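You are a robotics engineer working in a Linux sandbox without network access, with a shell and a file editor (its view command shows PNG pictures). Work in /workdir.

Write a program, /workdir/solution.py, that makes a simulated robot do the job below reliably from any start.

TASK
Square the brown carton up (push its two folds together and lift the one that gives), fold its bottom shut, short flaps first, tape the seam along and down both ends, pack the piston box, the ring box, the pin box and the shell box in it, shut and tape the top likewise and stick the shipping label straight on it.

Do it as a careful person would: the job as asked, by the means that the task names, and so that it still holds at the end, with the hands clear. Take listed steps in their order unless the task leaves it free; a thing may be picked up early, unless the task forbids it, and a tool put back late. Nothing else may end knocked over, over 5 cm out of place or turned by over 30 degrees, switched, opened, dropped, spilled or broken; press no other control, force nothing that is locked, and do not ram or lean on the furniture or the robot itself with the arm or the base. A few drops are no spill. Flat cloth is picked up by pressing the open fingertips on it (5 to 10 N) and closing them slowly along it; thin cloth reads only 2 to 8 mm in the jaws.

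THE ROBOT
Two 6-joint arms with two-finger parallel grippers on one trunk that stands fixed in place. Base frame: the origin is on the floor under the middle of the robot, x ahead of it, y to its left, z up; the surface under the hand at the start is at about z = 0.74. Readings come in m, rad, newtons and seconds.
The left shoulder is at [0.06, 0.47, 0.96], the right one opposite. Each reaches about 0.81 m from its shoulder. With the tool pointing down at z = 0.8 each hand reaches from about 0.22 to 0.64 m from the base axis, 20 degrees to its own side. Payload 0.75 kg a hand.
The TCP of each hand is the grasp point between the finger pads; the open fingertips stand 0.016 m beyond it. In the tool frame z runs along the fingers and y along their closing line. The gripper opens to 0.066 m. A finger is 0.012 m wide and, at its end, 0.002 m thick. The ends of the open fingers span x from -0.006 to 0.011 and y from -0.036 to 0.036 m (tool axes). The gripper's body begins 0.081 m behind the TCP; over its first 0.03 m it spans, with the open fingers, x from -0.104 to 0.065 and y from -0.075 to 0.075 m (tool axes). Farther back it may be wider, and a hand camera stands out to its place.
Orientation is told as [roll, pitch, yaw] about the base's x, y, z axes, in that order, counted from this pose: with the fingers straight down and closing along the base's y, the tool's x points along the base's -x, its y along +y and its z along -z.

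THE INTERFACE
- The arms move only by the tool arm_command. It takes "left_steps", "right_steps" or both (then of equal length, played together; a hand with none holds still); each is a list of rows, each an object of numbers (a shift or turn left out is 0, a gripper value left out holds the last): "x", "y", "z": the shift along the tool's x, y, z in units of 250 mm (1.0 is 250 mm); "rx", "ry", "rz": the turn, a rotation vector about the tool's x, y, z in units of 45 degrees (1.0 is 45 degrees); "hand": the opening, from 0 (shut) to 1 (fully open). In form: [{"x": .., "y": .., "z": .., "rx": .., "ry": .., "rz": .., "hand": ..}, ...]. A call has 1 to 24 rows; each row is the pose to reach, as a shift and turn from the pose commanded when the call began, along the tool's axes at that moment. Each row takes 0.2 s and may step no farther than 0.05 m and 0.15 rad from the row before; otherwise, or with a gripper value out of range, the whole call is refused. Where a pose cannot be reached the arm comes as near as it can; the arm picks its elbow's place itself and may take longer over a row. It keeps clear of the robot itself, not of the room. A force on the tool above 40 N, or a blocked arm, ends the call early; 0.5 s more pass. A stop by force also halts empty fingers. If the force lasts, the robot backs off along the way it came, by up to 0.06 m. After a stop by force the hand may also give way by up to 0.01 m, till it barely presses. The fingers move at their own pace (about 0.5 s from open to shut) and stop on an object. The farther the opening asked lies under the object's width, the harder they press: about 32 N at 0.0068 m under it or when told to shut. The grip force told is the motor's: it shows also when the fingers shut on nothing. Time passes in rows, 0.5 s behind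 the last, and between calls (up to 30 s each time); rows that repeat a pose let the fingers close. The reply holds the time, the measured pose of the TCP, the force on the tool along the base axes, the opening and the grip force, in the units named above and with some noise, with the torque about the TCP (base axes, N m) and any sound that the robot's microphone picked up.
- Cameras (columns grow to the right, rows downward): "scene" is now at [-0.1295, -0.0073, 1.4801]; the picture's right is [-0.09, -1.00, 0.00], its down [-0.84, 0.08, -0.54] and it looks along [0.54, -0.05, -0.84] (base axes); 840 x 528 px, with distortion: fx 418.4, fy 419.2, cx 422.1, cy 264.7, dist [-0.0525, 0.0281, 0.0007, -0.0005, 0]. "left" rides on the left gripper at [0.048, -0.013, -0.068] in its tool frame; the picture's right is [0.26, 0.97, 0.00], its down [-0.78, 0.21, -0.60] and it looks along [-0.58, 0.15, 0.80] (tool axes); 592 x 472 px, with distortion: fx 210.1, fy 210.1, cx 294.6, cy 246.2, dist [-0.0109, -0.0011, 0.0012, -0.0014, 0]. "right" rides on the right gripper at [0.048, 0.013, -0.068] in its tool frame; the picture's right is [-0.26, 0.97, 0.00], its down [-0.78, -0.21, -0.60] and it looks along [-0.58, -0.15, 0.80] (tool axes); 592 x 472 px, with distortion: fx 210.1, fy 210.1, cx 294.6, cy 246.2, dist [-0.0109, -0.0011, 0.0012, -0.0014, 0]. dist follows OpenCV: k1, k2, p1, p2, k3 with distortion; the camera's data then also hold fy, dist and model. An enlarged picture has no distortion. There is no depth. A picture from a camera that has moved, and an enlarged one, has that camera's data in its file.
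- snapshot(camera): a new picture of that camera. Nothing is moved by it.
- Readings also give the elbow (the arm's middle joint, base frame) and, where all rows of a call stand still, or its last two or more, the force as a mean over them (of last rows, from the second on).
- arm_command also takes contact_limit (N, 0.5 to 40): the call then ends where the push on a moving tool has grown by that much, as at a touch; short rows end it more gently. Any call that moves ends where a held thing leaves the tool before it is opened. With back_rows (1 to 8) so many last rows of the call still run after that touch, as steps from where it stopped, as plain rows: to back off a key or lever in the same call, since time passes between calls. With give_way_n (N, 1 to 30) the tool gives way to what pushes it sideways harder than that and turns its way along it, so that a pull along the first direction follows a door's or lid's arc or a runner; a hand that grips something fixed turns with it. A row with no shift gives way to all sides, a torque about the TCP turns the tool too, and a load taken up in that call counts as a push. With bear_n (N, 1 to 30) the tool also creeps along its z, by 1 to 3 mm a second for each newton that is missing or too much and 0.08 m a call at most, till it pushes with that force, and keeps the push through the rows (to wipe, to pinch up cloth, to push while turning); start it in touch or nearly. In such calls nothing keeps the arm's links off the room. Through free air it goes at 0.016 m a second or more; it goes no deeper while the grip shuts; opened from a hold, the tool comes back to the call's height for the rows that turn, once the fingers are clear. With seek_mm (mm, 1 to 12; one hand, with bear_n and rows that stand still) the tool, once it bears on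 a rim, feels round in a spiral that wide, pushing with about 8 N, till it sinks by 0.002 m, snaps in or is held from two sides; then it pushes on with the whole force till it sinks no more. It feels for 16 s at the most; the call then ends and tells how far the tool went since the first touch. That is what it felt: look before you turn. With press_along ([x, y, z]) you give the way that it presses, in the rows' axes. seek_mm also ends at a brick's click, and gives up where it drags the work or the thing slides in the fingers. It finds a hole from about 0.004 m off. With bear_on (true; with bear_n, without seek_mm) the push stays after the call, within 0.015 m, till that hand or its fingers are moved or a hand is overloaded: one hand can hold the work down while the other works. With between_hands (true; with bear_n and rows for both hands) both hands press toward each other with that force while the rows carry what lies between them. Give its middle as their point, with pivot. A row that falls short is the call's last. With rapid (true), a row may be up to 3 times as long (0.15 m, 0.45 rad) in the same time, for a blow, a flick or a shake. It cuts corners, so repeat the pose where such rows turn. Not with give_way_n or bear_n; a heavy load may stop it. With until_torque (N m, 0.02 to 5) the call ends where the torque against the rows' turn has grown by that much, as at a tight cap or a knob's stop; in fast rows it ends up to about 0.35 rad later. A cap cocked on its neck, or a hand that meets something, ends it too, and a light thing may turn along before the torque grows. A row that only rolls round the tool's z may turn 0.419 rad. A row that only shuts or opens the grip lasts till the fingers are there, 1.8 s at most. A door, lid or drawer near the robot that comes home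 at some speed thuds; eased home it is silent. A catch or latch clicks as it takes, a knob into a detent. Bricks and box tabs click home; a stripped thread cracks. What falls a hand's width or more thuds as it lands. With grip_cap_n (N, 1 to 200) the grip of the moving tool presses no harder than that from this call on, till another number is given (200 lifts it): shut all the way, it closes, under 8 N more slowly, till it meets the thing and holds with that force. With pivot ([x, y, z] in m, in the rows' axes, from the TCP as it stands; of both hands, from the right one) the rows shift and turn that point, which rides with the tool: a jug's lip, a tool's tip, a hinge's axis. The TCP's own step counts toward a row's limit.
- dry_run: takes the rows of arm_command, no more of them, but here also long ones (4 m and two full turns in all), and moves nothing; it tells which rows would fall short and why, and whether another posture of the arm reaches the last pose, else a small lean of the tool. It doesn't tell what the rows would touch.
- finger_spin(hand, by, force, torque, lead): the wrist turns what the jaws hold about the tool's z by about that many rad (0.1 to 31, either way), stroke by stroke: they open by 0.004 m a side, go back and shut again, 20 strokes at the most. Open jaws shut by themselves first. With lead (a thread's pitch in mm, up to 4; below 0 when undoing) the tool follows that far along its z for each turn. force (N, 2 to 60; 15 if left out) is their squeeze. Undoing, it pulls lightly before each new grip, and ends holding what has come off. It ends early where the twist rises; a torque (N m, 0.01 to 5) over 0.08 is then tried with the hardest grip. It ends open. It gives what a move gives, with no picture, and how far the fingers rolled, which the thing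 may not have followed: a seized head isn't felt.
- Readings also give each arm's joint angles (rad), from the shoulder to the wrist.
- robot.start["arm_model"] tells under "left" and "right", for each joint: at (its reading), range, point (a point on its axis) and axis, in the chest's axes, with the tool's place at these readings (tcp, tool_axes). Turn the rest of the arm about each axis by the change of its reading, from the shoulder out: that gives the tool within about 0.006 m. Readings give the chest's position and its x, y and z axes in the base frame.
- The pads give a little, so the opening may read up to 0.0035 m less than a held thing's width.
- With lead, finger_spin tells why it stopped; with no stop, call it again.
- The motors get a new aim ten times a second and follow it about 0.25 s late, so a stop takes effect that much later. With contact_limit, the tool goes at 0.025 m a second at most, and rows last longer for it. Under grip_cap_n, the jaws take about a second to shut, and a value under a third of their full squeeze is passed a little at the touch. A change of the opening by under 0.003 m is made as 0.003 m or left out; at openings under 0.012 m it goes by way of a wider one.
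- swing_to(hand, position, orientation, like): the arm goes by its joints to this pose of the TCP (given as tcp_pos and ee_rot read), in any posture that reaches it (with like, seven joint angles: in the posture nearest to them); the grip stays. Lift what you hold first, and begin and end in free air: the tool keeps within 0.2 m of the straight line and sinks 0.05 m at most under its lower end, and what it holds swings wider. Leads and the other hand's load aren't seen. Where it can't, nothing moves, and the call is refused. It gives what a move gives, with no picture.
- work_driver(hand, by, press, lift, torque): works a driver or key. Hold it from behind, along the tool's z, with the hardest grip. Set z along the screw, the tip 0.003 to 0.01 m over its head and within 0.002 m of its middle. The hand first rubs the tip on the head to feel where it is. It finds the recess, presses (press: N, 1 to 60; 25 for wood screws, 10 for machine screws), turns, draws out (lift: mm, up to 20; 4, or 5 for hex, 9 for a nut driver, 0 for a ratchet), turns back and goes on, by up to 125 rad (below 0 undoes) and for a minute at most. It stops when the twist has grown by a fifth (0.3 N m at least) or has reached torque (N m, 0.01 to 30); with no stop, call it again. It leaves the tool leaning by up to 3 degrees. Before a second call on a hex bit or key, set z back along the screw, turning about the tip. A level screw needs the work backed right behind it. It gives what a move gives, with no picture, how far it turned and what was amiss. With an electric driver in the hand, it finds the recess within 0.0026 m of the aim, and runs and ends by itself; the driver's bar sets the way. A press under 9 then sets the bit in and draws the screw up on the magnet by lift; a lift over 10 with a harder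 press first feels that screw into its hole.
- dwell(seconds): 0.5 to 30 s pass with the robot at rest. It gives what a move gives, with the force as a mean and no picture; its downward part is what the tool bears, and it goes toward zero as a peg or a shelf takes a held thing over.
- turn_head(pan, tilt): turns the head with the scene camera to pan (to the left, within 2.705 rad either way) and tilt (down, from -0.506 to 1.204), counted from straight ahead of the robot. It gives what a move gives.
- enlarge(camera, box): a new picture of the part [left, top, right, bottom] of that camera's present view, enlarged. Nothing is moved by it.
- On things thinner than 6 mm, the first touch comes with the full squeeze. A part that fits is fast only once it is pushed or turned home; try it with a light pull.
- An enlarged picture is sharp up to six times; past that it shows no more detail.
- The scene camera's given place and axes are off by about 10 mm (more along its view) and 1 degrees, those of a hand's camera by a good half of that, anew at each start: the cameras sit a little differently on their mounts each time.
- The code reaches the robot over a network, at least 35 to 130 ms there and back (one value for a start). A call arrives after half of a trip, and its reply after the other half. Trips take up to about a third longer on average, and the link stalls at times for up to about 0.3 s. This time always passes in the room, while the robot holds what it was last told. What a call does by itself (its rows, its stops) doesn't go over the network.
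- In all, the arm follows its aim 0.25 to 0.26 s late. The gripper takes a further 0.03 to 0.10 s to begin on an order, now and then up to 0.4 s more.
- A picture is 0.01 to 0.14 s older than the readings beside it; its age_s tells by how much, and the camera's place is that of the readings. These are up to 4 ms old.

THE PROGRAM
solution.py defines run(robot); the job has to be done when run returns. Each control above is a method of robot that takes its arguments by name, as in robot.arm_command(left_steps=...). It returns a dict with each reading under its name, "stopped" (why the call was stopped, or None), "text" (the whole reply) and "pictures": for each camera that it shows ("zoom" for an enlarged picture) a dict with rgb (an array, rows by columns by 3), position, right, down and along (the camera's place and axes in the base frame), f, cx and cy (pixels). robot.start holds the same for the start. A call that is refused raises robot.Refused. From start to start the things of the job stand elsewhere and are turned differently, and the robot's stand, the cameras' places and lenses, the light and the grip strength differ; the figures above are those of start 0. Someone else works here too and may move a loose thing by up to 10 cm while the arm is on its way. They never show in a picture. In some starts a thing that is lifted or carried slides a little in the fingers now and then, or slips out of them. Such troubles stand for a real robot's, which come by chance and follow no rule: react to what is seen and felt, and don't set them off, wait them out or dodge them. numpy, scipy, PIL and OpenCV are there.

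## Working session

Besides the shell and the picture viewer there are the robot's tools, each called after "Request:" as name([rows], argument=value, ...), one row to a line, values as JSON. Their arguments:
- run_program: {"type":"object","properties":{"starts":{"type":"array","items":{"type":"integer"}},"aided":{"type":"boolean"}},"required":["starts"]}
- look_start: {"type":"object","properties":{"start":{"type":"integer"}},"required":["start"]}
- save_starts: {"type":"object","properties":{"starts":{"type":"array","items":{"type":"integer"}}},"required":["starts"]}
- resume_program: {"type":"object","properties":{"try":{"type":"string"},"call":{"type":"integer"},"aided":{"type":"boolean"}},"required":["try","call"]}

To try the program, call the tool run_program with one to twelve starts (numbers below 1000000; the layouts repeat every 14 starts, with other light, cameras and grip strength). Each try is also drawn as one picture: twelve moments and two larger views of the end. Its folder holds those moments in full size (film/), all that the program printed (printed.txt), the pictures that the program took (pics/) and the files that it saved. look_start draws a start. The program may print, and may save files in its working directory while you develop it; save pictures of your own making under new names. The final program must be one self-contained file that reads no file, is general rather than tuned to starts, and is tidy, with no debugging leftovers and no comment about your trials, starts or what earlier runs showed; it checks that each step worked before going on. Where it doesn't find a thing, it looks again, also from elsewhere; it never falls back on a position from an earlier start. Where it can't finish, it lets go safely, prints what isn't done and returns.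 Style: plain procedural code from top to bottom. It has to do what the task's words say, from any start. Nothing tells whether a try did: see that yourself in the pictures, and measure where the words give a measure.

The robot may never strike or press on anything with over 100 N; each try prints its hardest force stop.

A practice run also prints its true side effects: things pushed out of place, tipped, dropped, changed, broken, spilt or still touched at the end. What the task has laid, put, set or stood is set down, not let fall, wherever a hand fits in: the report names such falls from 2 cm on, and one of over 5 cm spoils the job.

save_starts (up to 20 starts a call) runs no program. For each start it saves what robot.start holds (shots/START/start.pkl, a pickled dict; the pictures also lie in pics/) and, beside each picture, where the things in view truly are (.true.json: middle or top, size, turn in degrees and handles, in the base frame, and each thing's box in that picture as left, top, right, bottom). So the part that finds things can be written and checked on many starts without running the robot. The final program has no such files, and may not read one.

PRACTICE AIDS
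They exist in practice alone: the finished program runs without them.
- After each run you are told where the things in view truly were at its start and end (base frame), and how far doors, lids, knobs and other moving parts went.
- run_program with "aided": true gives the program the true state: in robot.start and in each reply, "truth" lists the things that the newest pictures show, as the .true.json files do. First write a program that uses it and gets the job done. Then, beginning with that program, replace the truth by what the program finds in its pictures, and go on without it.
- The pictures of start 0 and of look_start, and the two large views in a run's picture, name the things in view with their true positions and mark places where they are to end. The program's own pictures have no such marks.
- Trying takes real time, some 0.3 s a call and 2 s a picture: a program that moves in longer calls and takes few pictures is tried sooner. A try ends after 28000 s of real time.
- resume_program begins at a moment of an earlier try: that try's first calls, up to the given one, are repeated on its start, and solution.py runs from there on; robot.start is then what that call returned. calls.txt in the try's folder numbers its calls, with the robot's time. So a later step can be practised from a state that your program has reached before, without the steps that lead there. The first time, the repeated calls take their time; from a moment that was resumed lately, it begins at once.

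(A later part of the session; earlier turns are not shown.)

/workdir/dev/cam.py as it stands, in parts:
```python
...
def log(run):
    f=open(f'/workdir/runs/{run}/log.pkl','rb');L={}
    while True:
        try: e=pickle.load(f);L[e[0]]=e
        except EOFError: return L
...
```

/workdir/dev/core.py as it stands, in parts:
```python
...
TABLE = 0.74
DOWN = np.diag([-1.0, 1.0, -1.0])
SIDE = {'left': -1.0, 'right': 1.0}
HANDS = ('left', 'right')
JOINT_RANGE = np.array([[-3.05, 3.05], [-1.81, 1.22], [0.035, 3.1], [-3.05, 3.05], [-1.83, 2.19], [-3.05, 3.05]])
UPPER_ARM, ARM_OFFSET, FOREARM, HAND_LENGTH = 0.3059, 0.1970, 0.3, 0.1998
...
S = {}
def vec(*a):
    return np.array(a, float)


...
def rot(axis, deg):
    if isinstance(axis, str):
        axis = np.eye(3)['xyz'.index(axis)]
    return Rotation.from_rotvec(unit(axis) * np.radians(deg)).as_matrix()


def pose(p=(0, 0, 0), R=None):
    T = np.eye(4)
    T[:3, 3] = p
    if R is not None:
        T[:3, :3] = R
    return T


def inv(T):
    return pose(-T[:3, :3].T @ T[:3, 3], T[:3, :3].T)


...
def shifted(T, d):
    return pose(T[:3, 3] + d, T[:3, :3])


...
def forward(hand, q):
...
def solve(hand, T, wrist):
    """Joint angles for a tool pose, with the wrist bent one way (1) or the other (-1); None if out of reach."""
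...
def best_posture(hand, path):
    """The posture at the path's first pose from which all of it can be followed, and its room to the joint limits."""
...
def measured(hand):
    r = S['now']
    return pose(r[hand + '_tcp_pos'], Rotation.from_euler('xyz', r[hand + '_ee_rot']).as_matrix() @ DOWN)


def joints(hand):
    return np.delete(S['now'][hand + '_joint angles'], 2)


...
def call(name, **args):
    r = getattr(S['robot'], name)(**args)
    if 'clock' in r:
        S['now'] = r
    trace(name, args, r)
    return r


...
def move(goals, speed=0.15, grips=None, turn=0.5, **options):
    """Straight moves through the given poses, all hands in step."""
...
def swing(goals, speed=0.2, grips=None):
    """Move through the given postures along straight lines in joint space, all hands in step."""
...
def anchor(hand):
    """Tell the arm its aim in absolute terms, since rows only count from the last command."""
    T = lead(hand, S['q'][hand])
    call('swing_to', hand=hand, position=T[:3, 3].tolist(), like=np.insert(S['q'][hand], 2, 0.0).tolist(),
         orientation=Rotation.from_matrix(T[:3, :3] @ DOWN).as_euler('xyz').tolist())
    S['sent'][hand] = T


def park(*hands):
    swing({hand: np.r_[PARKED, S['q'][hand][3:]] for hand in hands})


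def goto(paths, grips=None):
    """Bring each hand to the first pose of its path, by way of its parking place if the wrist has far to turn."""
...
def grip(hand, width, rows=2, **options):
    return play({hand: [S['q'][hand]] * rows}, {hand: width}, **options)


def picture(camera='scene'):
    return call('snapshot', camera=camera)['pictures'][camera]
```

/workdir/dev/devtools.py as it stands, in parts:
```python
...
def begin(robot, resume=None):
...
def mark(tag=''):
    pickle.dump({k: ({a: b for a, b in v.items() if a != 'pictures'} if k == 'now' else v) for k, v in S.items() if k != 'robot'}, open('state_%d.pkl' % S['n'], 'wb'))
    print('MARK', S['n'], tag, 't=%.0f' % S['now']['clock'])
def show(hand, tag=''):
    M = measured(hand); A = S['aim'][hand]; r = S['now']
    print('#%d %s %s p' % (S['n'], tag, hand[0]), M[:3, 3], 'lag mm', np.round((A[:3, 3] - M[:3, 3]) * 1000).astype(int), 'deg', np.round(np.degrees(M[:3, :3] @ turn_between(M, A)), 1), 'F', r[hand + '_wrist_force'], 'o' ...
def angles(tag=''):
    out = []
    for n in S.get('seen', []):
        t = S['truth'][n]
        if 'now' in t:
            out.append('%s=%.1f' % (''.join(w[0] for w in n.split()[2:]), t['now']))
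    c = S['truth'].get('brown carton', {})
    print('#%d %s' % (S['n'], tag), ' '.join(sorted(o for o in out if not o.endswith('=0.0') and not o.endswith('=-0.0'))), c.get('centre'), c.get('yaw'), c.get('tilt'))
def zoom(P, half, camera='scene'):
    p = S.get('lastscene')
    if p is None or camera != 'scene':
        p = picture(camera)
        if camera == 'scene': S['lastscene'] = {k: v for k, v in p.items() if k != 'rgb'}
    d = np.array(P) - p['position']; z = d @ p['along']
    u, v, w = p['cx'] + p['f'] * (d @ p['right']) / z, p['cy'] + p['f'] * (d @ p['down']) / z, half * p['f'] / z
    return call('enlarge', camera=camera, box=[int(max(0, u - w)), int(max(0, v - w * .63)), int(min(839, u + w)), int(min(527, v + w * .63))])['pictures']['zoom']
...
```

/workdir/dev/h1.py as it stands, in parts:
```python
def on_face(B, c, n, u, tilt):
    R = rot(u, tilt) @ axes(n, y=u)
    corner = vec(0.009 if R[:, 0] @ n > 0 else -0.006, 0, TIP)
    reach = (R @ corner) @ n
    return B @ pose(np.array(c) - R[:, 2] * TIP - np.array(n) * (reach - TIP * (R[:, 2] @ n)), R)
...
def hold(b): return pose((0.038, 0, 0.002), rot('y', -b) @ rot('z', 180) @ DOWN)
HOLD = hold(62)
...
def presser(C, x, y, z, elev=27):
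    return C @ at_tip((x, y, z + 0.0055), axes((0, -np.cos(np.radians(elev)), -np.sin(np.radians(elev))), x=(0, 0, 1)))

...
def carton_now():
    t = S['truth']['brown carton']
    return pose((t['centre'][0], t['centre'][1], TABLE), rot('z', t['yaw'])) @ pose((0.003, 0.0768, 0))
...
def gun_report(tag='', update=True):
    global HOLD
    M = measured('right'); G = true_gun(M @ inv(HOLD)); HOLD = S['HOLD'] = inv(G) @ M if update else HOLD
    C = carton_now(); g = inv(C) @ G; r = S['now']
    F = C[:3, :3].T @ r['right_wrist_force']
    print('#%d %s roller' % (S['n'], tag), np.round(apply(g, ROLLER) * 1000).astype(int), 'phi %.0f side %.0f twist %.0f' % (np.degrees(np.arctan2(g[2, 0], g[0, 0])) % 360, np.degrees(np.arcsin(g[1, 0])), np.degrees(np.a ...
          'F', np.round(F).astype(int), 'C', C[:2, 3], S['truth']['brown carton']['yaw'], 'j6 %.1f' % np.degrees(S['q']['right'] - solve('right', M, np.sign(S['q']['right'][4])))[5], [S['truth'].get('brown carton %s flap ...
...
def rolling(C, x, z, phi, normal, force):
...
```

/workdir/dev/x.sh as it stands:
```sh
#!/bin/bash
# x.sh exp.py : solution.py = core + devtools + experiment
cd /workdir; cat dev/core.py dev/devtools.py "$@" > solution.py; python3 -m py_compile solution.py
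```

View /workdir/m1.png

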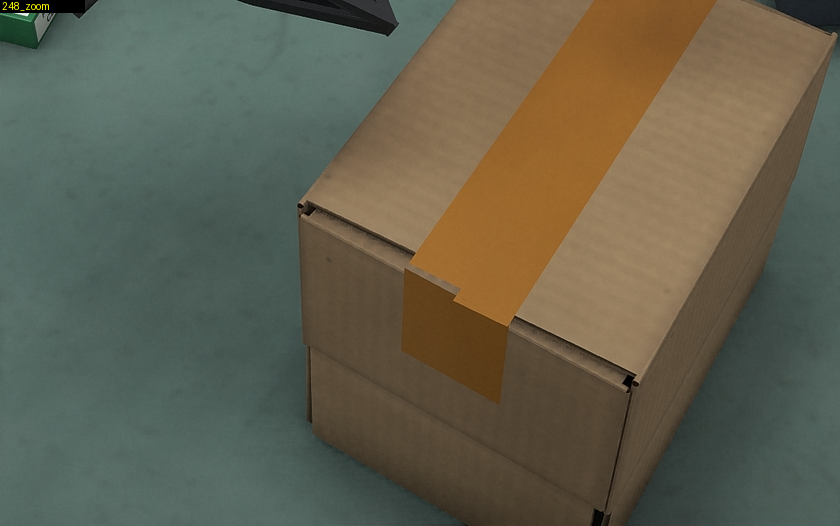

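```bash
cd /workdir
cat > dev/e1.py <<'E'
def run(robot):
    global HOLD
    begin(robot, ('030_start6', 191)); HOLD = S['HOLD']
    picture(); H = 0.177; X = 0.1085; C = carton_now()
    def go(x, z, phi, normal, force, speed=0.04):
        move({'right': rolling(C, x, z, phi, normal, force)}, speed); gun_report('%d %d %d %d %dN' % (x * 1000, z * 1000, phi, normal, force), False)
    go(-X, H - 0.05, 325, 180, 2)
    for phi in (318, 310, 302, 294, 286): go(-X - 0.002, H - 0.045, phi, 180, 1.5)
    zoom((0.3, -0.03, 0.9), 0.17)
    for z in (-0.03, -0.01, 0.01, 0.03, 0.05, 0.07): go(-X - 0.012, H + z, 290, 180, 0)
    go(0.1, H + 0.1, 275, 180, 0, 0.1)
    move({'left': presser(C, -0.02, 0.05, H + 0.06)}); gun_report('', False)
    zoom((0.3, -0.03, 0.9), 0.17); mark()
E
dev/x.sh dev/h1.py dev/e1.py
```

```text
(no output)
```

Request:
resume_program(try="030_start6", call=191, aided=true)

```text
start 6: the program ran to its end; ended at 276 s after 17 calls; force stops 0; side effects: pk gun is still touched; picture: runs/031_start6/film.png
truly, at the start (base frame, m): brown carton middle [0.415, 0.035, 0.742], turned -90.0 degrees; piston box middle [0.56, 0.275, 0.766], turned -33.0 degrees; brown carton inside top [0.37, 0.035, 0.818], turned -90.0 degrees; ring box middle [0.335, 0.339, 0.75], turned -177.0 degrees; pin box middle [0.611, 0.187, 0.752], turned -18.0 degrees; shell box middle [0.448, 0.37, 0.754], turned -120.0 degrees; shipping label middle [0.615, -0.31, 0.815], turned -90.0 degrees; brown carton back bottom flap middle [0.326, -0.115, 0.751], turned to 0.0 degrees (shut 90.0, open 0.0); brown carton back wall middle [0.415, -0.115, 0.751], turned to 178.0 degrees (shut 90.0, open 0.0); brown carton front bottom flap middle [0.326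, 0.035, 0.742], turned to 0.0 degrees (shut 90.0, open 0.0); brown carton left bottom flap middle [0.33, 0.065, 0.748], turned to 0.0 degrees (shut 90.0, open 0.0); brown carton left wall middle [0.415, 0.065, 0.748], turned to 2.0 degrees (shut 90.0, open 0.0); brown carton back top flap middle [0.504, -0.115, 0.751], turned to 0.0 degrees (shut 90.0, open 0.0); brown carton front top flap middle [0.504, 0.035, 0.742], turned to 0.0 degrees (shut 90.0, open 0.0); brown carton left top flap middle [0.5, 0.065, 0.748], turned to 0.0 degrees (shut 90.0, open 0.0); label feeder middle [0.641, -0.31, 0.777], turned -90.0 degrees
truly, at the end (base frame, m): brown carton middle [0.287, -0.123, 0.866], turned -37.0 degrees; piston box middle [0.56, 0.275, 0.766], turned -33.0 degrees; brown carton inside top [0.333, -0.061, 0.911], turned -37.0 degrees; ring box middle [0.335, 0.339, 0.75], turned -177.0 degrees; pin box middle [0.611, 0.187, 0.752], turned -18.0 degrees; shell box middle [0.448, 0.37, 0.754], turned -120.0 degrees; shipping label middle [0.615, -0.31, 0.815], turned -90.0 degrees; brown carton back bottom flap middle [0.361, -0.035, 0.917], turned to 90.3 degrees (shut 90.0, open 0.0); red tape gun middle [0.437, -0.14, 1.157], turned 13.0 degrees; brown carton left bottom flap middle [0.28, -0.023, 0.908], turned to 97.4 degrees (shut 90.0, open 0.0); brown carton front bottom flap middle [0.31, -0.092, 0.917], turned to 90.4 degrees (shut 90.0, open 0.0); brown carton back wall middle [0.385, -0.004, 0.866], turned to 92.6 degrees (shut 90.0, open 0.0); brown carton right bottom flap middle [0.391, -0.104, 0.911], turned to 93.8 degrees (shut 90.0, open 0.0); brown carton left wall middle [0.251, 0.001, 0.866], turned to 87.4 degrees (shut 90.0, open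 0.0); brown carton right wall middle [0.421, -0.128, 0.866], turned to 87.4 degrees (shut 90.0, open 0.0); brown carton back top flap middle [0.385, -0.003, 0.778], turned to -1.5 degrees (shut 90.0, open 0.0)
truly, parts that move: brown carton back bottom flap turns from 90 (shut) to 0 (open) degrees: 0 at the start, 0 to 90.3 on the way, 90.3 at the end; brown carton back wall turns from 90 (shut) to 0 (open) degrees: 178 at the start, 92.5 to 178 on the way, 92.6 at the end; brown carton front bottom flap turns from 90 (shut) to 0 (open) degrees: 0 at the start, 0 to 90.5 on the way, 90.4 at the end; brown carton left bottom flap turns from 90 (shut) to 0 (open) degrees: 0 at the start, 0 to 97.4 on the way, 97.4 at the end; brown carton left wall turns from 90 (shut) to 0 (open) degrees: 2 at the start, 2 to 87.5 on the way, 87.4 at the end; brown carton back top flap turns from 90 (shut) to 0 (open) degrees: 0 at the start, -3 to 0 on the way, -1.5 at the end; brown carton front top flap turns from 90 (shut) to 0 (open) degrees: 0 at the start, 0 to 0 on the way, 0 at the end; brown carton left top flap turns from 90 (shut) to 0 (open) degrees: 0 at the start, 0 to 0 on the way, 0 at the end
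#193 -108 127 325 180 2N roller [-127    3  111] phi 319 side -0 twist -7 F [-9  6 -6] C [ 0.335 -0.064] -37.0 j6 -0.3 [90.4, 90.3]
#194 -110 132 318 180 1N roller [-131    4  116] phi 311 side -0 twist -6 F [-7  6 -4] C [ 0.335 -0.064] -37.0 j6 0.0 [90.4, 90.3]
#195 -110 132 310 180 1N roller [-132    6  118] phi 304 side 0 twist -7 F [-7  6 -4] C [ 0.335 -0.064] -37.0 j6 -0.3 [90.4, 90.3]
#196 -110 132 302 180 1N roller [-136    5  120] phi 295 side 0 twist -7 F [-6  4 -3] C [ 0.335 -0.064] -37.0 j6 -0.6 [90.4, 90.3]
#197 -110 132 294 180 1N roller [-143    6  126] phi 287 side 1 twist -7 F [-7  7 -1] C [ 0.335 -0.064] -37.0 j6 -1.0 [90.4, 90.3]
#198 -110 132 286 180 1N roller [-149    7  133] phi 278 side 1 twist -6 F [-8  4  2] C [ 0.335 -0.064] -37.0 j6 -1.5 [90.4, 90.3]
#200 -120 147 290 180 0N roller [-144    7  139] phi 285 side 2 twist -3 F [ 4 -5 -6] C [ 0.335 -0.064] -37.0 j6 -0.4 [90.4, 90.3]
#201 -120 166 290 180 0N roller [-142    8  159] phi 285 side 2 twist -4 F [ 1 -2 -6] C [ 0.335 -0.064] -37.0 j6 0.0 [90.4, 90.3]
#202 -120 187 290 180 0N roller [-147    8  182] phi 284 side 2 twist -4 F [ 4 -5 -8] C [ 0.335 -0.064] -37.0 j6 -0.2 [90.4, 90.3]
#203 -120 207 290 180 0N roller [-142    7  201] phi 286 side 2 twist -3 F [ 5 -5 -7] C [ 0.335 -0.064] -37.0 j6 -0.2 [90.4, 90.3]
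#204 -120 226 290 180 0N roller [-143    6  221] phi 285 side 2 twist -4 F [ 5 -6 -9] C [ 0.335 -0.064] -37.0 j6 -0.5 [90.4, 90.3]
  #205 heard: snap
#205 -120 247 290 180 0N roller [-143    6  240] phi 285 side 2 twist -4 F [  4  -6 -10] C [ 0.335 -0.064] -37.0 j6 -0.4 [90.4, 90.3]
#206 100 277 275 180 0N roller [ 83   8 273] phi 273 side 3 twist -0 F [ -2  -7 -10] C [ 0.335 -0.064] -37.0 j6 0.1 [90.4, 90.3]
#207  roller [ 83   8 274] phi 273 side 3 twist -0 F [-1 -5 -9] C [ 0.336 -0.063] -37.0 j6 0.3 [90.4, 90.3]
MARK 208  t=276
```

```bash
cd /workdir
cat > dev/e1.py <<'E'
def run(robot):
    begin(robot)
    for h in HANDS: anchor(h)
    park('left', 'right'); picture()
    t = S['truth']['pin box']; c = vec(*t['centre'])
    best = None
    for k in (0, 180):
        T = pose(c + (0, 0, 0.008), rot('z', t['yaw'] + k) @ DOWN)
        q, room = best_posture('left', [shifted(T, (0, 0, 0.1)), T])
        if best is None or room > best[0]: best = (room, T)
    T = best[1]
    goto({'left': [shifted(T, (0, 0, 0.1)), T]}, {'left': 0.066}); move({'left': T}, 0.06); grip('left', 0); show('left')
    move({'left': shifted(T, (0, 0, 0.2))})
    rng = np.random.default_rng(1); Q = []
    while len(Q) < 44:
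        q = np.radians([rng.uniform(10, 75), rng.uniform(-25, 40), rng.uniform(50, 125), rng.uniform(-110, 110), rng.uniform(20, 100) * (1 if len(Q) < 32 else -1), rng.uniform(-160, 160)])
        T = forward('left', q)
        if not (0.25 < T[0, 3] < 0.58 and -0.1 < T[1, 3] < 0.4 and 0.92 < T[2, 3] < 1.25): continue
        if Q and min(forward('left', a)[2, 3] for a in np.linspace(Q[-1], q, 10)) < 0.92: continue
        Q.append(q)
    print('BEGIN', S['n'])
    for q in Q:
        swing({'left': q}, 0.24); call('dwell', seconds=0.5)
E
dev/x.sh dev/e1.py
```

```text
(no output)
```

Request:
run_program(starts=[6,3,9], aided=true)

```text
start 6: the program crashed; ended at 5 s after 4 calls; force stops 0; side effects: none; picture: runs/032_start6/film.png
truly, at the start (base frame, m): brown carton middle [0.415, 0.035, 0.742], turned -90.0 degrees; piston box middle [0.56, 0.275, 0.766], turned -33.0 degrees; brown carton inside top [0.37, 0.035, 0.818], turned -90.0 degrees; ring box middle [0.335, 0.339, 0.75], turned -177.0 degrees; pin box middle [0.611, 0.187, 0.752], turned -18.0 degrees; shell box middle [0.448, 0.37, 0.754], turned -120.0 degrees; shipping label middle [0.615, -0.31, 0.815], turned -90.0 degrees; brown carton back bottom flap middle [0.326, -0.115, 0.751], turned to 0.0 degrees (shut 90.0, open 0.0); brown carton back wall middle [0.415, -0.115, 0.751], turned to 178.0 degrees (shut 90.0, open 0.0); brown carton front bottom flap middle [0.326, 0.035, 0.742], turned to 0.0 degrees (shut 90.0, open 0.0); brown carton left bottom flap middle [0.33, 0.065, 0.748], turned to 0.0 degrees (shut 90.0, open 0.0); brown carton left wall middle [0.415, 0.065, 0.748], turned to 2.0 degrees (shut 90.0, open 0.0); brown carton back top flap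 middle [0.504, -0.115, 0.751], turned to 0.0 degrees (shut 90.0, open 0.0); brown carton front top flap middle [0.504, 0.035, 0.742], turned to 0.0 degrees (shut 90.0, open 0.0); brown carton left top flap middle [0.5, 0.065, 0.748], turned to 0.0 degrees (shut 90.0, open 0.0); label feeder middle [0.641, -0.31, 0.777], turned -90.0 degrees
truly, at the end (base frame, m): brown carton middle [0.415, 0.035, 0.742], turned -90.0 degrees; piston box middle [0.56, 0.275, 0.766], turned -33.0 degrees; brown carton inside top [0.37, 0.035, 0.818], turned -90.0 degrees; ring box middle [0.335, 0.339, 0.75], turned -177.0 degrees; pin box middle [0.611, 0.187, 0.752], turned -18.0 degrees; shell box middle [0.448, 0.37, 0.754], turned -120.0 degrees; shipping label middle [0.615, -0.31, 0.815], turned -90.0 degrees; red tape gun middle [0.429, -0.436, 0.769], turned 10.0 degrees
truly, parts that move: brown carton back bottom flap turns from 90 (shut) to 0 (open) degrees: 0 at the start, 0 to 0 on the way, 0 at the end; brown carton back wall turns from 90 (shut) to 0 (open) degrees: 178 at the start, 178 to 178 on the way, 178 at the end; brown carton front bottom flap turns from 90 (shut) to 0 (open) degrees: 0 at the start, 0 to 0 on the way, 0 at the end; brown carton left bottom flap turns from 90 (shut) to 0 (open) degrees: 0 at the start, 0 to 0 on the way, 0 at the end; brown carton left wall turns from 90 (shut) to 0 (open) degrees: 2 at the start, 2 to 2 on the way, 2 at the end; brown carton back top flap turns from 90 (shut) to 0 (open) degrees: 0 at the start, 0 to 0 on the way, 0 at the end; brown carton front top flap turns from 90 (shut) to 0 (open) degrees: 0 at the start, 0 to 0 on the way, 0 at the end; brown carton left top flap turns from 90 (shut) to 0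 (open) degrees: 0 at the start, 0 to 0 on the way, 0 at the end
Traceback (most recent call last):
  File "solution.py", line 349, in run
    goto({'left': [shifted(T, (0, 0, 0.1)), T]}, {'left': 0.066}); move({'left': T}, 0.06); grip('left', 0); show('left')
    ~~~~^^^^^^^^^^^^^^^^^^^^^^^^^^^^^^^^^^^^^^^^^^^^^^^^^^^^^^^^^
  File "solution.py", line 257, in goto
    raise RuntimeError('out of reach %s %.2f' % (hand, room))
RuntimeError: out of reach left -9.00

start 3: the program ran to its end; ended at 273 s after 108 calls; force stops 0; side effects: none; picture: runs/032_start3/film.png
truly, at the start (base frame, m): brown carton middle [0.331, -0.148, 0.742], turned -105.0 degrees; piston box middle [0.435, 0.152, 0.766], turned 135.0 degrees; brown carton inside top [0.288, -0.136, 0.818], turned -105.0 degrees; ring box middle [0.569, -0.17, 0.75], turned 78.0 degrees; pin box middle [0.333, 0.093, 0.752], turned 121.0 degrees; shell box middle [0.428, 0.054, 0.754], turned 77.0 degrees; shipping label middle [0.586, -0.512, 0.815], turned -116.0 degrees; brown carton left wall middle [0.339, -0.119, 0.748], turned to 2.0 degrees (shut 90.0, open 0.0); brown carton left bottom flap middle [0.257, -0.097, 0.748], turned to 0.0 degrees (shut 90.0, open 0.0); brown carton left top flap middle [0.421, -0.141, 0.748], turned to 0.0 degrees (shut 90.0, open 0.0); brown carton back top flap middle [0.379, -0.316, 0.751], turned to 0.0 degrees (shut 90.0, open 0.0); brown carton back wall middle [0.293, -0.293, 0.751], turned to 178.0 degrees (shut 90.0, open 0.0); brown carton front bottom flap middle [0.246, -0.125, 0.742], turned to 0.0 degrees (shut 90.0, open 0.0); brown carton front top flap middle [0.417, -0.171, 0.742], turned to 0.0 degrees (shut 90.0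, open 0.0); brown carton back bottom flap middle [0.207, -0.27, 0.751], turned to 0.0 degrees (shut 90.0, open 0.0); red tape gun middle [0.329, -0.636, 0.769], turned 10.0 degrees
truly, at the end (base frame, m): brown carton middle [0.331, -0.148, 0.742], turned -105.0 degrees; piston box middle [0.435, 0.152, 0.766], turned 135.0 degrees; brown carton inside top [0.288, -0.136, 0.818], turned -105.0 degrees; ring box middle [0.569, -0.17, 0.75], turned 78.0 degrees; pin box middle [0.434, 0.001, 0.754], turned 13.0 degrees; shell box middle [0.428, 0.054, 0.754], turned 77.0 degrees; shipping label middle [0.586, -0.512, 0.815], turned -116.0 degrees; brown carton back top flap middle [0.379, -0.316, 0.751], turned to 0.0 degrees (shut 90.0, open 0.0); brown carton back wall middle [0.293, -0.293, 0.751], turned to 178.0 degrees (shut 90.0, open 0.0)
truly, parts that move: brown carton left wall turns from 90 (shut) to 0 (open) degrees: 2 at the start, 2 to 2 on the way, 2 at the end; brown carton left bottom flap turns from 90 (shut) to 0 (open) degrees: 0 at the start, 0 to 0 on the way, 0 at the end; brown carton left top flap turns from 90 (shut) to 0 (open) degrees: 0 at the start, 0 to 0 on the way, 0 at the end; brown carton back top flap turns from 90 (shut) to 0 (open) degrees: 0 at the start, 0 to 0 on the way, 0 at the end; brown carton back wall turns from 90 (shut) to 0 (open) degrees: 178 at the start, 178 to 178 on the way, 178 at the end; brown carton front bottom flap turns from 90 (shut) to 0 (open) degrees: 0 at the start, 0 to 0 on the way, 0 at the end; brown carton front top flap turns from 90 (shut) to 0 (open) degrees: 0 at the start, 0 to 0 on the way, 0 at the end; brown carton back bottom flap turns from 90 (shut) to 0 (open) degrees: 0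 at the start, 0 to 0 on the way, 0 at the end
#7  l p [0.332 0.092 0.76 ] lag mm [1 1 0] deg [0.1 0.2 0.2] F [0.2, -1.4, 9.0] o 0.0273 21.2 
BEGIN 8
  #98 arm_command STOPPED: row 11 (left hand): the held thing left the tool; the commanded pose is now the
  #98 heard: thud

start 9: the program ran to its end; ended at 275 s after 109 calls; force stops 0; side effects: pk pin is still touched; picture: runs/032_start9/film.png
truly, at the start (base frame, m): brown carton middle [0.449, 0.121, 0.742], turned -97.0 degrees; piston box middle [0.631, 0.143, 0.766], turned -26.0 degrees; brown carton inside top [0.405, 0.127, 0.818], turned -97.0 degrees; ring box middle [0.291, 0.351, 0.75], turned -172.0 degrees; pin box middle [0.399, 0.382, 0.752], turned -68.0 degrees; shell box middle [0.415, 0.283, 0.754], turned 156.0 degrees; shipping label middle [0.717, -0.242, 0.815], turned -63.0 degrees; brown carton back bottom flap middle [0.342, -0.017, 0.751], turned to 0.0 degrees (shut 90.0, open 0.0); brown carton back wall middle [0.43, -0.028, 0.751], turned to 178.0 degrees (shut 90.0, open 0.0); brown carton front bottom flap middle [0.361, 0.132, 0.742], turned to 0.0 degrees (shut 90.0, open 0.0); brown carton back top flap middle [0.518, -0.039, 0.751], turned to 0.0 degrees (shut 90.0, open 0.0); brown carton left bottom flap middle [0.369, 0.162, 0.748], turned to 0.0 degrees (shut 90.0, open 0.0); brown carton left wall middle [0.453, 0.151, 0.748], turned to 2.0 degrees (shut 90.0, open 0.0); brown carton front top flap middle [0.537, 0.11, 0.742], turned to 0.0 degrees (shut 90.0, open 0.0); brown carton left top flap middle [0.537, 0.14, 0.748], turned to 0.0 degrees (shut 90.0, open 0.0); red tape gun middle [0.429, -0.386, 0.769], turned 10.0 degrees
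truly, at the end (base frame, m): brown carton middle [0.449, 0.121, 0.742], turned -97.0 degrees; piston box middle [0.631, 0.143, 0.766], turned -26.0 degrees; brown carton inside top [0.405, 0.127, 0.818], turned -97.0 degrees; ring box middle [0.291, 0.351, 0.75], turned -172.0 degrees; pin box middle [0.539, 0.319, 1.185], turned 133.0 degrees; shell box middle [0.415, 0.283, 0.754], turned 156.0 degrees; shipping label middle [0.717, -0.242, 0.815], turned -63.0 degrees; red tape gun middle [0.429, -0.386, 0.769], turned 10.0 degrees
truly, parts that move: brown carton back bottom flap turns from 90 (shut) to 0 (open) degrees: 0 at the start, 0 to 0 on the way, 0 at the end; brown carton back wall turns from 90 (shut) to 0 (open) degrees: 178 at the start, 178 to 178 on the way, 178 at the end; brown carton front bottom flap turns from 90 (shut) to 0 (open) degrees: 0 at the start, 0 to 0 on the way, 0 at the end; brown carton back top flap turns from 90 (shut) to 0 (open) degrees: 0 at the start, 0 to 0 on the way, 0 at the end; brown carton left bottom flap turns from 90 (shut) to 0 (open) degrees: 0 at the start, 0 to 0 on the way, 0 at the end; brown carton left wall turns from 90 (shut) to 0 (open) degrees: 2 at the start, 2 to 2 on the way, 2 at the end; brown carton front top flap turns from 90 (shut) to 0 (open) degrees: 0 at the start, 0 to 0 on the way, 0 at the end; brown carton left top flap turns from 90 (shut) to 0 (open) degrees: 0 at the start, 0 to 0 on the way, 0 at the end
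#8  l p [0.399 0.383 0.761] lag mm [ 0 -1 -1] deg [0.2 0.2 0. ] F [-1.8, 0.7, 2.8] o 0.0272 33.2 
BEGIN 9
```

```bash
cd /workdir && cat > dev/errfit.py <<'E'
import sys; sys.path.insert(0,'/workdir/dev')
from cam import *
exec(open('/workdir/dev/core.py').read())
from scipy.optimize import least_squares
np.set_printoptions(precision=2, suppress=True, linewidth=200)
h='left'; S['load']={h:(0,np.zeros(3))}
def grav(q):
    def e(q):
        T=forward(h,q); return 9.81*(2.0*UPPER_ARM*np.cos(q[1]+ARM_OFFSET)+1.66*FOREARM*np.cos(q[1]+q[2])+0.108*T[2,2])
    return (np.array([e(q+d) for d in 1e-4*np.eye(6)])-e(q))/1e-4
for run,last in (('032_start3',97),('032_start9',999)):
    D=[];prev=None
    for n,(n_,name,args,r,aim) in log(run).items():
        if name=='dwell' and n<=last:
            S['now']=r; t=[t for t in r['truth'] if t['name']=='pin box'][0]
            q=solve(h,measured(h),np.sign(joints(h)[4]))
            D.append((q,np.array(t['centre']),t['yaw'],t.get('tilt',0),np.sign(q-prev) if prev is not None else np.zeros(6),grav(q))); prev=q
    print(run,len(D))
    for model in ('none','off','off+grav','off+grav+sgn','off+grav+dir','off+scale+grav','off+grav+base'):
        def res(v):
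            out=[]
            for q,c,yaw,tilt,way,g in D:
                dq=np.zeros(6)
                if 'off' in model: dq+=v[6:12]
                if 'grav' in model: dq-=v[12:18]*g
                if 'sgn' in model: dq-=v[18:24]*np.tanh(g/0.05)
                if 'dir' in model: dq-=v[18:24]*way
                if 'scale' in model: dq+=v[18:24]*q
                T=forward(h,q+np.radians(dq))@pose(v[:3]/1000,Rotation.from_rotvec(np.radians(v[3:6])).as_matrix()@DOWN)
                if 'base' in model: T=pose(v[18:21]/1000,Rotation.from_rotvec(np.radians(np.r_[v[21:23],0])).as_matrix())@T
                y=np.radians(yaw)
                out.append(np.r_[(T[:3,3]-c)*1000,(np.degrees(np.arccos(T[2,2]))-tilt),np.degrees(T[1,0]*np.cos(y)-T[0,0]*np.sin(y))])
            return np.r_[np.ravel(out),v*0.02]
        s=least_squares(res,np.zeros(24),loss='soft_l1'); r=res(s.x)[:-24].reshape(-1,5)
        print('%-16s'%model,'rms',np.sqrt((r**2).mean(0)),'hold',s.x[:6],'off',s.x[6:12],'g',s.x[12:18],'x',s.x[18:])
        if model=='off+grav': R=r
    print(np.round(R[:,:3].T,0).astype(int))
E
python3 dev/errfit.py
```

```text
032_start3 39
none             rms [3.03 4.74 3.67 1.22 1.1 ] hold [ 2.57  1.11 15.82 -0.33  1.55 -2.94] off [0. 0. 0. 0. 0. 0.] g [0. 0. 0. 0. 0. 0.] x [0. 0. 0. 0. 0. 0.]
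off              rms [2.04 3.24 2.44 0.72 0.96] hold [ 2.72 -0.04 15.34  0.    1.18 -1.57] off [-0.09  0.46 -0.62 -0.78  1.23  1.58] g [0. 0. 0. 0. 0. 0.] x [0. 0. 0. 0. 0. 0.]
off+grav         rms [2.01 3.04 2.15 0.64 0.9 ] hold [ 2.91  0.11 15.64  0.07  1.1  -1.57] off [-0.1   0.73 -1.74 -0.77  1.19  1.58] g [-0.   -0.04  0.19  0.52  0.61  0.  ] x [0. 0. 0. 0. 0. 0.]
off+grav+sgn     rms [1.97 3.07 2.14 0.63 0.91] hold [ 2.94  0.08 15.78  0.07  1.1  -1.56] off [-0.11  0.32 -0.83 -0.76  1.18  1.58] g [ 0.   -0.03  0.18  0.58  0.87 -0.  ] x [-0.    0.32 -0.83 -0.04 -0.15  0.  ]
off+grav+dir     rms [2.13 2.96 2.15 0.67 0.88] hold [ 3.08  0.09 15.7   0.09  1.16 -1.59] off [-0.08  0.75 -1.69 -0.84  1.16  1.59] g [-0.   -0.05  0.18  0.55  0.6  -0.  ] x [ 0.06 -0.01 -0.03 -0.03  0.09 -0.32]
off+scale+grav   rms [1.77 2.95 1.99 0.71 0.88] hold [ 2.88  0.05 15.87  0.14  1.15 -1.56] off [ 0.18 -1.42 -0.61 -0.78  1.19  1.55] g [0.   0.26 0.   0.81 0.58 0.  ] x [-0.39 -1.54  0.08  0.22 -0.39  0.24]
off+grav+base    rms [1.84 2.85 1.99 0.71 0.81] hold [ 2.91 -0.02 15.51  0.21  0.85 -1.61] off [ 0.11 -0.1  -0.05 -0.84  1.09  1.69] g [-0.   -0.01  0.06  0.9   0.86  0.  ] x [ 2.66 -0.53  3.08  0.04  0.09  0.  ]
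[[-4 -1 -4  2  4 -4  0  0 -1 -1  0  1  1  0  0  1 -1 -1  0 -1  0  1 -1 -2  0 -2 -2  2  2 -3  0  0 -3 -5 -2  2  1  3  0]
 [-5 -8 -5 -5  0  0 -2 -1  2 -2  2 -1 -1  1 -2  1  1  0  1  1  2  2 -1 -1  0 -3  0  2  1 -1 -2  2  5  4  8  6  3  5  1]
 [ 0 -4 -5  0  3 -5 -4 -2 -1 -3  0  0  0 -1  0 -1 -1  0  0  0  0 -1  1 -2  0 -1  1 -2  1  2  2  5  1  0  4  0  5 -2  1]]
032_start9 44
none             rms [9.18 7.92 5.72 1.9  1.63] hold [ 5.02 -0.39 10.52 -0.2   0.56  1.32] off [0. 0. 0. 0. 0. 0.] g [0. 0. 0. 0. 0. 0.] x [0. 0. 0. 0. 0. 0.]
off              rms [1.63 2.05 1.8  0.71 0.91] hold [ 2.36  0.34  8.46  0.26  0.06 -0.16] off [ 1.32  0.09  0.09 -2.42 -0.79  0.18] g [0. 0. 0. 0. 0. 0.] x [0. 0. 0. 0. 0. 0.]
off+grav         rms [1.07 1.96 1.36 0.74 0.76] hold [ 2.12  0.01  9.6   0.39 -0.15 -0.18] off [ 1.3  -0.82  0.52 -2.35 -0.91  0.13] g [-0.    0.09 -0.09  0.96  1.03  0.  ] x [0. 0. 0. 0. 0. 0.]
off+grav+sgn     rms [1.07 1.96 1.36 0.74 0.77] hold [ 2.11  0.    9.6   0.39 -0.15 -0.16] off [ 1.3  -0.41  0.26 -2.35 -0.91  0.15] g [ 0.    0.09 -0.09  0.94  1.05 -0.  ] x [-0.   -0.41  0.26  0.01 -0.01  0.  ]
off+grav+dir     rms [1.06 1.94 1.36 0.74 0.75] hold [ 2.05  0.03  9.66  0.38 -0.16 -0.14] off [ 1.29 -0.85  0.54 -2.33 -0.92  0.14] g [-0.    0.09 -0.09  0.96  1.03 -0.  ] x [-0.04  0.01  0.04 -0.02 -0.    0.04]
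off+scale+grav   rms [1.12 1.91 1.24 0.71 0.76] hold [ 2.02  0.03  9.91  0.41 -0.13 -0.16] off [ 1.21 -1.21  1.   -2.35 -0.9   0.13] g [-0.    0.13 -0.1   0.92  0.89  0.  ] x [ 0.12 -0.18 -0.12  0.2  -0.2   0.06]
off+grav+base    rms [1.07 1.28 1.44 0.69 0.67] hold [ 2.   -0.08 10.13  0.38 -0.05  0.01] off [ 0.81  0.28 -0.61 -2.34 -0.87 -0.03] g [ 0.    0.01  0.03  0.74  0.77 -0.  ] x [-2.85  3.85 -0.96  0.29 -0.12  0.  ]
[[-1 -1 -1  0  3  0  0  0  1  1  1  1 -1 -1  2  1 -1  1  1  0  1  1  0  0  0 -1 -1  2  0 -2  0 -1  0 -1  0  1  0  0  2  1  2  1  0 -1]
 [-2  0  0 -2  3  0  0 -2  2  0 -1  3 -1 -1  2 -2  0 -2  0 -1  0 -1 -1  0  2  4 -1  1  2  0 -3  2  2  4  2  1  4  1  1  0  5 -2 -2  2]
 [ 0  1  0  0  1 -1 -1 -1  0 -1  0  1  0 -1 -1 -2 -1 -2 -1  0 -1  0  0  0  0  3 -1  0 -1  1  1  4 -1  1  0  0  1 -1  2  4 -2  1  2  1]]
```

```bash
cd /workdir
cat > dev/e1.py <<'E'
def gripping(B, roll, tilt, gap):
    """B: frame at the middle of the walls, x along the long axis; roll about x; fingertip line = rolled y"""
    F = B @ pose(R=rot('x', roll))
    return {h: on_face(F, (SIDE[h] * (0.1085 + gap), 0, 0), vec(-SIDE[h], 0, 0), vec(0, -SIDE[h], 0), tilt) for h in HANDS}
def run(robot):
    global HOLD
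    begin(robot, ('031_start6', 208)); HOLD = S['HOLD']
    picture(); C = carton_now()
    park('left')
    G = pose((0.342, -0.458, 0.769), rot('z', 17)); E = pose((0.245, -0.0335, -0.029))
    arc = [G @ E @ pose(R=rot('y', a)) @ inv(E) @ hold(a) for a in np.linspace(0, 44, 5)]
    q = solve('right', pose((0.45, -0.42, 1.1), arc[-1][:3, :3]), 1)
    swing({'right': [np.r_[q[:5], 0.2], q]}, 0.15)
    move({'right': shifted(arc[-1], (0, 0, 0.02))}); S['load']['right'] = (0.2, np.zeros(3))
    move({'right': arc[::-1]}, 0.06); show('right'); picture(); print(S['truth']['red tape gun'])
    S['load']['right'] = (0, np.zeros(3)); grip('right', 0.066); move({'right': shifted(arc[0], (0, 0, 0.15))}); park('right'); picture(); print(S['truth']['red tape gun']); mark()
    C = carton_now()
    for way in (1, -1):
      for flip in (0, 180):
        path = {h: [] for h in HANDS}
        for t in np.linspace(0, 1, 13):
            z = 0.127 + (0.05 - 0.127) * t + 0.13 * np.sin(np.pi * t) ** 0.7
            for h, T in gripping(C @ pose((0, 0, z)), way * 180 * t, 45 * np.cos(np.pi * t), -0.008).items(): path[h].append(T @ pose(R=rot('z', flip)))
        for h in HANDS:
            q, room = best_posture(h, path[h]); print(way, flip, h, None if q is None else np.degrees(q).round(), round(room, 2), path[h][0][:3, 0], path[h][-1][:3, 0])
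E
dev/x.sh dev/h1.py dev/e1.py; python3 dev/mock.py
```

```text
{'name': 'red tape gun', 'centre': [0.437, -0.14, 1.157], 'size': [0.307, 0.125, 0.058], 'yaw': 13.0, 'tilt': 93, 'foot_top_z': [1.0, 1.314], 'handles': [[0.417, -0.131, 1.25]]}
{'name': 'red tape gun', 'centre': [0.437, -0.14, 1.157], 'size': [0.307, 0.125, 0.058], 'yaw': 13.0, 'tilt': 93, 'foot_top_z': [1.0, 1.314], 'handles': [[0.417, -0.131, 1.25]]}
1 0 left [ 80.  21. 111. -69.  31.  99.] 0.26 [-0.565  0.426 -0.707] [ 0.565 -0.426  0.707]
1 0 right None -9.0 [ 0.565 -0.426 -0.707] [-0.565  0.426  0.707]
1 180 left [ 80.  21. 111. 111. -31.  99.] 0.58 [ 0.565 -0.426  0.707] [-0.565  0.426 -0.707]
1 180 right None -9.0 [-0.565  0.426  0.707] [ 0.565 -0.426 -0.707]
-1 0 left [ 80.  21. 111. 111. -31. -81.] 0.57 [-0.565  0.426 -0.707] [ 0.565 -0.426  0.707]
-1 0 right None -9.0 [ 0.565 -0.426 -0.707] [-0.565  0.426  0.707]
-1 180 left [ 80.  21. 111. -69.  31. -81.] 0.33 [ 0.565 -0.426  0.707] [-0.565  0.426 -0.707]
-1 180 right None -9.0 [-0.565  0.426  0.707] [ 0.565 -0.426 -0.707]
mock ok, calls 8
```

```bash
cd /workdir && python3 - <<'E'
s=open('dev/e1.py').read()
s=s[:s.index("    for way in (1, -1):")]+'''    yaw0 = S['truth']['brown carton']['yaw']; c0 = C[:2, 3]; c1 = vec(0.36, -0.08); cm = vec(0.38, -0.03)
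    def keys(way):
        K = [(c0, yaw0, 0.127, 0, 40, 0.025), (c0, yaw0, 0.127, 0, 40, -0.01), (c0, yaw0, 0.145, 0, 40, -0.01), (cm, -75, 0.165, 0, 35, -0.01)]
        K += [(cm, -75, 0.175, way * r, 35 * np.cos(np.radians(r)), -0.01) for r in range(15, 181, 15)]
        K += [(c1, -40, 0.075, way * 180, -40, -0.01), (c1, -40, 0.052, way * 180, -40, -0.01), (c1, -40, 0.052, way * 180, -40, 0.025)]
        out = []
        for a, b in zip(K, K[1:]):
            n = 4 if abs(a[1] - b[1]) > 5 else 1
            out += [[x + (y - x) * k / n for x, y in zip(a, b)] for k in range(n)]
        return [gripping(pose((*c, TABLE + z), rot('z', yaw)), r, t, g) for c, yaw, z, r, t, g in out + [K[-1]]]
    best = None
    for way in (1, -1):
        plan = {}
        for h in HANDS:
            opts = [[k[h] @ pose(R=rot('z', flip)) for k in keys(way)] for flip in (0, 180)]
            rooms = [best_posture(h, p)[1] for p in opts]; plan[h] = (max(rooms), opts[int(np.argmax(rooms))]); print(way, h, rooms)
        if best is None or min(plan[h][0] for h in HANDS) > min(best[h][0] for h in HANDS): best = plan
    P = {h: best[h][1] for h in HANDS}
    goto({h: [shifted(P[h][0], (0, 0, 0.1))] + P[h] for h in HANDS}, {h: 0.06 for h in HANDS})
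    move({h: P[h][0] for h in HANDS}); move({h: P[h][1] for h in HANDS}, 0.04); show('left'); show('right'); picture(); angles()
    move({h: P[h][2:12] for h in HANDS}, 0.1); show('left'); show('right'); picture(); angles()
    move({h: P[h][12:-2] for h in HANDS}, 0.1); show('left'); show('right'); picture(); angles()
    move({h: P[h][-2:] for h in HANDS}, 0.04); picture(); angles()
    move({h: shifted(P[h][-1], (0, 0, 0.2)) for h in HANDS}); park(*HANDS); picture(); angles(); mark()
'''
open('dev/e1.py','w').write(s)
E
dev/x.sh dev/h1.py dev/e1.py; python3 dev/mock.py | tail -8
```

```text
{'name': 'red tape gun', 'centre': [0.437, -0.14, 1.157], 'size': [0.307, 0.125, 0.058], 'yaw': 13.0, 'tilt': 93, 'foot_top_z': [1.0, 1.314], 'handles': [[0.417, -0.131, 1.25]]}
{'name': 'red tape gun', 'centre': [0.437, -0.14, 1.157], 'size': [0.307, 0.125, 0.058], 'yaw': 13.0, 'tilt': 93, 'foot_top_z': [1.0, 1.314], 'handles': [[0.417, -0.131, 1.25]]}
1 left [np.float64(-1.0071572203131733), np.float64(-1.1193103138733091)]
1 right [np.float64(0.07922233092830355), np.float64(0.14498057048459612)]
-1 left [np.float64(-1.1887161972098221), np.float64(-1.6599009393003668)]
-1 right [np.float64(0.14498057048459634), np.float64(0.07922233092830355)]Traceback (most recent call last):
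  File "/workdir/dev/mock.py", line 47, in <module>
    m = Mock(); G['run'](m); print('mock ok, calls', m.n)
                ~~~~~~~~^^^
  File "solution.py", line 433, in run
    goto({h: [shifted(P[h][0], (0, 0, 0.1))] + P[h] for h in HANDS}, {h: 0.06 for h in HANDS})
    ~~~~^^^^^^^^^^^^^^^^^^^^^^^^^^^^^^^^^^^^^^^^^^^^^^^^^^^^^^^^^^^^^^^^^^^^^^^^^^^^^^^^^^^^^^
  File "solution.py", line 257, in goto
    raise RuntimeError('out of reach %s %.2f' % (hand, room))
RuntimeError: out of reach left -1.01
```

```bash
cd /workdir && cat > /tmp/flip.py <<'E'
exec(open('/workdir/dev/core.py').read()); exec(open('/workdir/dev/h1.py').read()); exec(open('/workdir/dev/e1.py').read().split('def run')[0])
np.set_printoptions(precision=2, suppress=True, linewidth=200)
def keys(way,c0,yaw0,cm,ym,zm,c1,yaw1,tm=35):
    K = [(c0, yaw0, 0.127, 0, 40, -0.01), (c0, yaw0, 0.145, 0, 40, -0.01), (cm, ym, zm, 0, tm, -0.01)]
    K += [(cm, ym, zm, way * r, tm * np.cos(np.radians(r)), -0.01) for r in range(15, 181, 15)]
    K += [(c1, yaw1, 0.075, way * 180, -40, -0.01), (c1, yaw1, 0.052, way * 180, -40, -0.01)]
    out = []
    for a, b in zip(K, K[1:]):
        n = 4 if abs(a[1] - b[1]) > 5 else 1
        out += [[x + (y - x) * k / n for x, y in zip(a, b)] for k in range(n)]
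    return [gripping(pose((*c, TABLE + z), rot('z', yaw)), r, t, g) for c, yaw, z, r, t, g in out + [K[-1]]]
def room(h,P):
    best=(-9,0,None)
    for flip in (0,180):
        for w in (1,-1):
            qs=[solve(h,T@pose(R=rot('z',flip)),w) for T in P]
            if any(q is None for q in qs): return best
            qs=np.unwrap(qs,axis=0); r=min((qs-JOINT_RANGE[:,0]).min(),(JOINT_RANGE[:,1]-qs).min())
            if r>best[0]: best=(r,np.abs(qs[:,4]).min(),qs)
    return best
if __name__=='__main__':
  c0=vec(.35,-.08)
  for way in (1,-1):
    for cm in ((0.33,-0.05),(0.38,-0.05),(0.43,-0.05)):
      for ym in (-55,-70,-90):
        K=keys(way,c0,-40,vec(*cm),ym,0.175,c0,-40)
        print(way,cm,ym,[(h,*np.round(room(h,[k[h] for k in K])[:2],2).tolist()) for h in HANDS])
  K=keys(1,c0,-40,vec(.38,-.03),-75,0.175,c0,-40); print(np.degrees(room('left',[k['left'] for k in K])[2]).round().T)
E
python3 /tmp/flip.py
```

```text
1 (0.33, -0.05) -55 [('left', 0.55, 0.25), ('right', 0.25, 1.25)]
1 (0.33, -0.05) -70 [('left', -0.86, 0.15), ('right', 0.25, 1.03)]
1 (0.33, -0.05) -90 [('left', -1.0, 0.14), ('right', 0.25, 0.7)]
1 (0.38, -0.05) -55 [('left', 0.41, 0.17), ('right', 0.12, 1.32)]
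1 (0.38, -0.05) -70 [('left', -1.0, 0.15), ('right', 0.25, 1.07)]
1 (0.38, -0.05) -90 [('left', -1.0, 0.15), ('right', 0.25, 0.76)]
1 (0.43, -0.05) -55 [('left', -0.19, 0.1), ('right', -9, 0)]
1 (0.43, -0.05) -70 [('left', -1.0, 0.12), ('right', 0.25, 1.12)]
1 (0.43, -0.05) -90 [('left', -1.0, 0.18), ('right', 0.25, 0.79)]
-1 (0.33, -0.05) -55 [('left', 0.55, 0.25), ('right', 0.25, 1.26)]
-1 (0.33, -0.05) -70 [('left', -0.85, 0.15), ('right', 0.25, 1.03)]
-1 (0.33, -0.05) -90 [('left', -1.25, 0.14), ('right', 0.25, 0.71)]
-1 (0.38, -0.05) -55 [('left', 0.41, 0.17), ('right', 0.13, 1.32)]
-1 (0.38, -0.05) -70 [('left', -1.12, 0.15), ('right', 0.25, 1.07)]
-1 (0.38, -0.05) -90 [('left', -1.33, 0.15), ('right', 0.25, 0.76)]
-1 (0.43, -0.05) -55 [('left', -0.19, 0.1), ('right', -9, 0)]
-1 (0.43, -0.05) -70 [('left', -1.31, 0.12), ('right', 0.25, 1.12)]
-1 (0.43, -0.05) -90 [('left', -1.41, 0.18), ('right', 0.25, 0.79)]
[[  77.   77.   70.   62.   52.   43.   47.   51.   52.   50.   45.   39.   35.   33.   33.   35.   38.   43.   52.   62.   70.   78.   78.]
 [  23.   20.   15.   12.   10.   11.   10.   11.   15.   21.   26.   29.   29.   27.   23.   19.   15.   11.   13.   17.   23.   30.   33.]
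 [ 111.  111.  118.  123.  124.  121.  126.  130.  133.  135.  133.  129.  125.  121.  118.  117.  118.  122.  125.  124.  120.  112.  112.]
 [  95.  101.   81.   26.  -58.  -84.  -53.  -17.   -8.  -12.  -23.  -38.  -53.  -66.  -78.  -86.  -90.  -83.  -48.   14.   56.   80.   74.]
 [ -28.  -28.  -17.   -8.  -13.  -26.  -19.  -26.  -41.  -57.  -68.  -72.  -71.  -66.  -58.  -49.  -38.  -26.  -15.  -14.  -20.  -28.  -29.]
 [ -70.  -76.  -67.  -24.   49.   63.   23.  -22.  -44.  -56.  -67.  -77.  -84.  -89.  -92.  -96. -102. -117. -142. -191. -220. -232. -226.]]
```

```bash
cd /workdir && sed -i 's/cm = vec(0.38, -0.03)/cm = vec(0.35, -0.05)/; s/(cm, -75, /(cm, -53, /g' dev/e1.py && dev/x.sh dev/h1.py dev/e1.py; python3 dev/mock.py | tail -6
```

```text
{'name': 'red tape gun', 'centre': [0.437, -0.14, 1.157], 'size': [0.307, 0.125, 0.058], 'yaw': 13.0, 'tilt': 93, 'foot_top_z': [1.0, 1.314], 'handles': [[0.417, -0.131, 1.25]]}
1 left [np.float64(-0.48814417363609897), np.float64(0.5726198739897588)]
1 right [np.float64(-0.14822025684523465), np.float64(0.14498057048459612)]
-1 left [np.float64(0.5726198739897588), np.float64(-0.49066007340288165)]
-1 right [np.float64(0.14498057048459634), np.float64(-0.14651611061326264)]
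mock ok, calls 19
```

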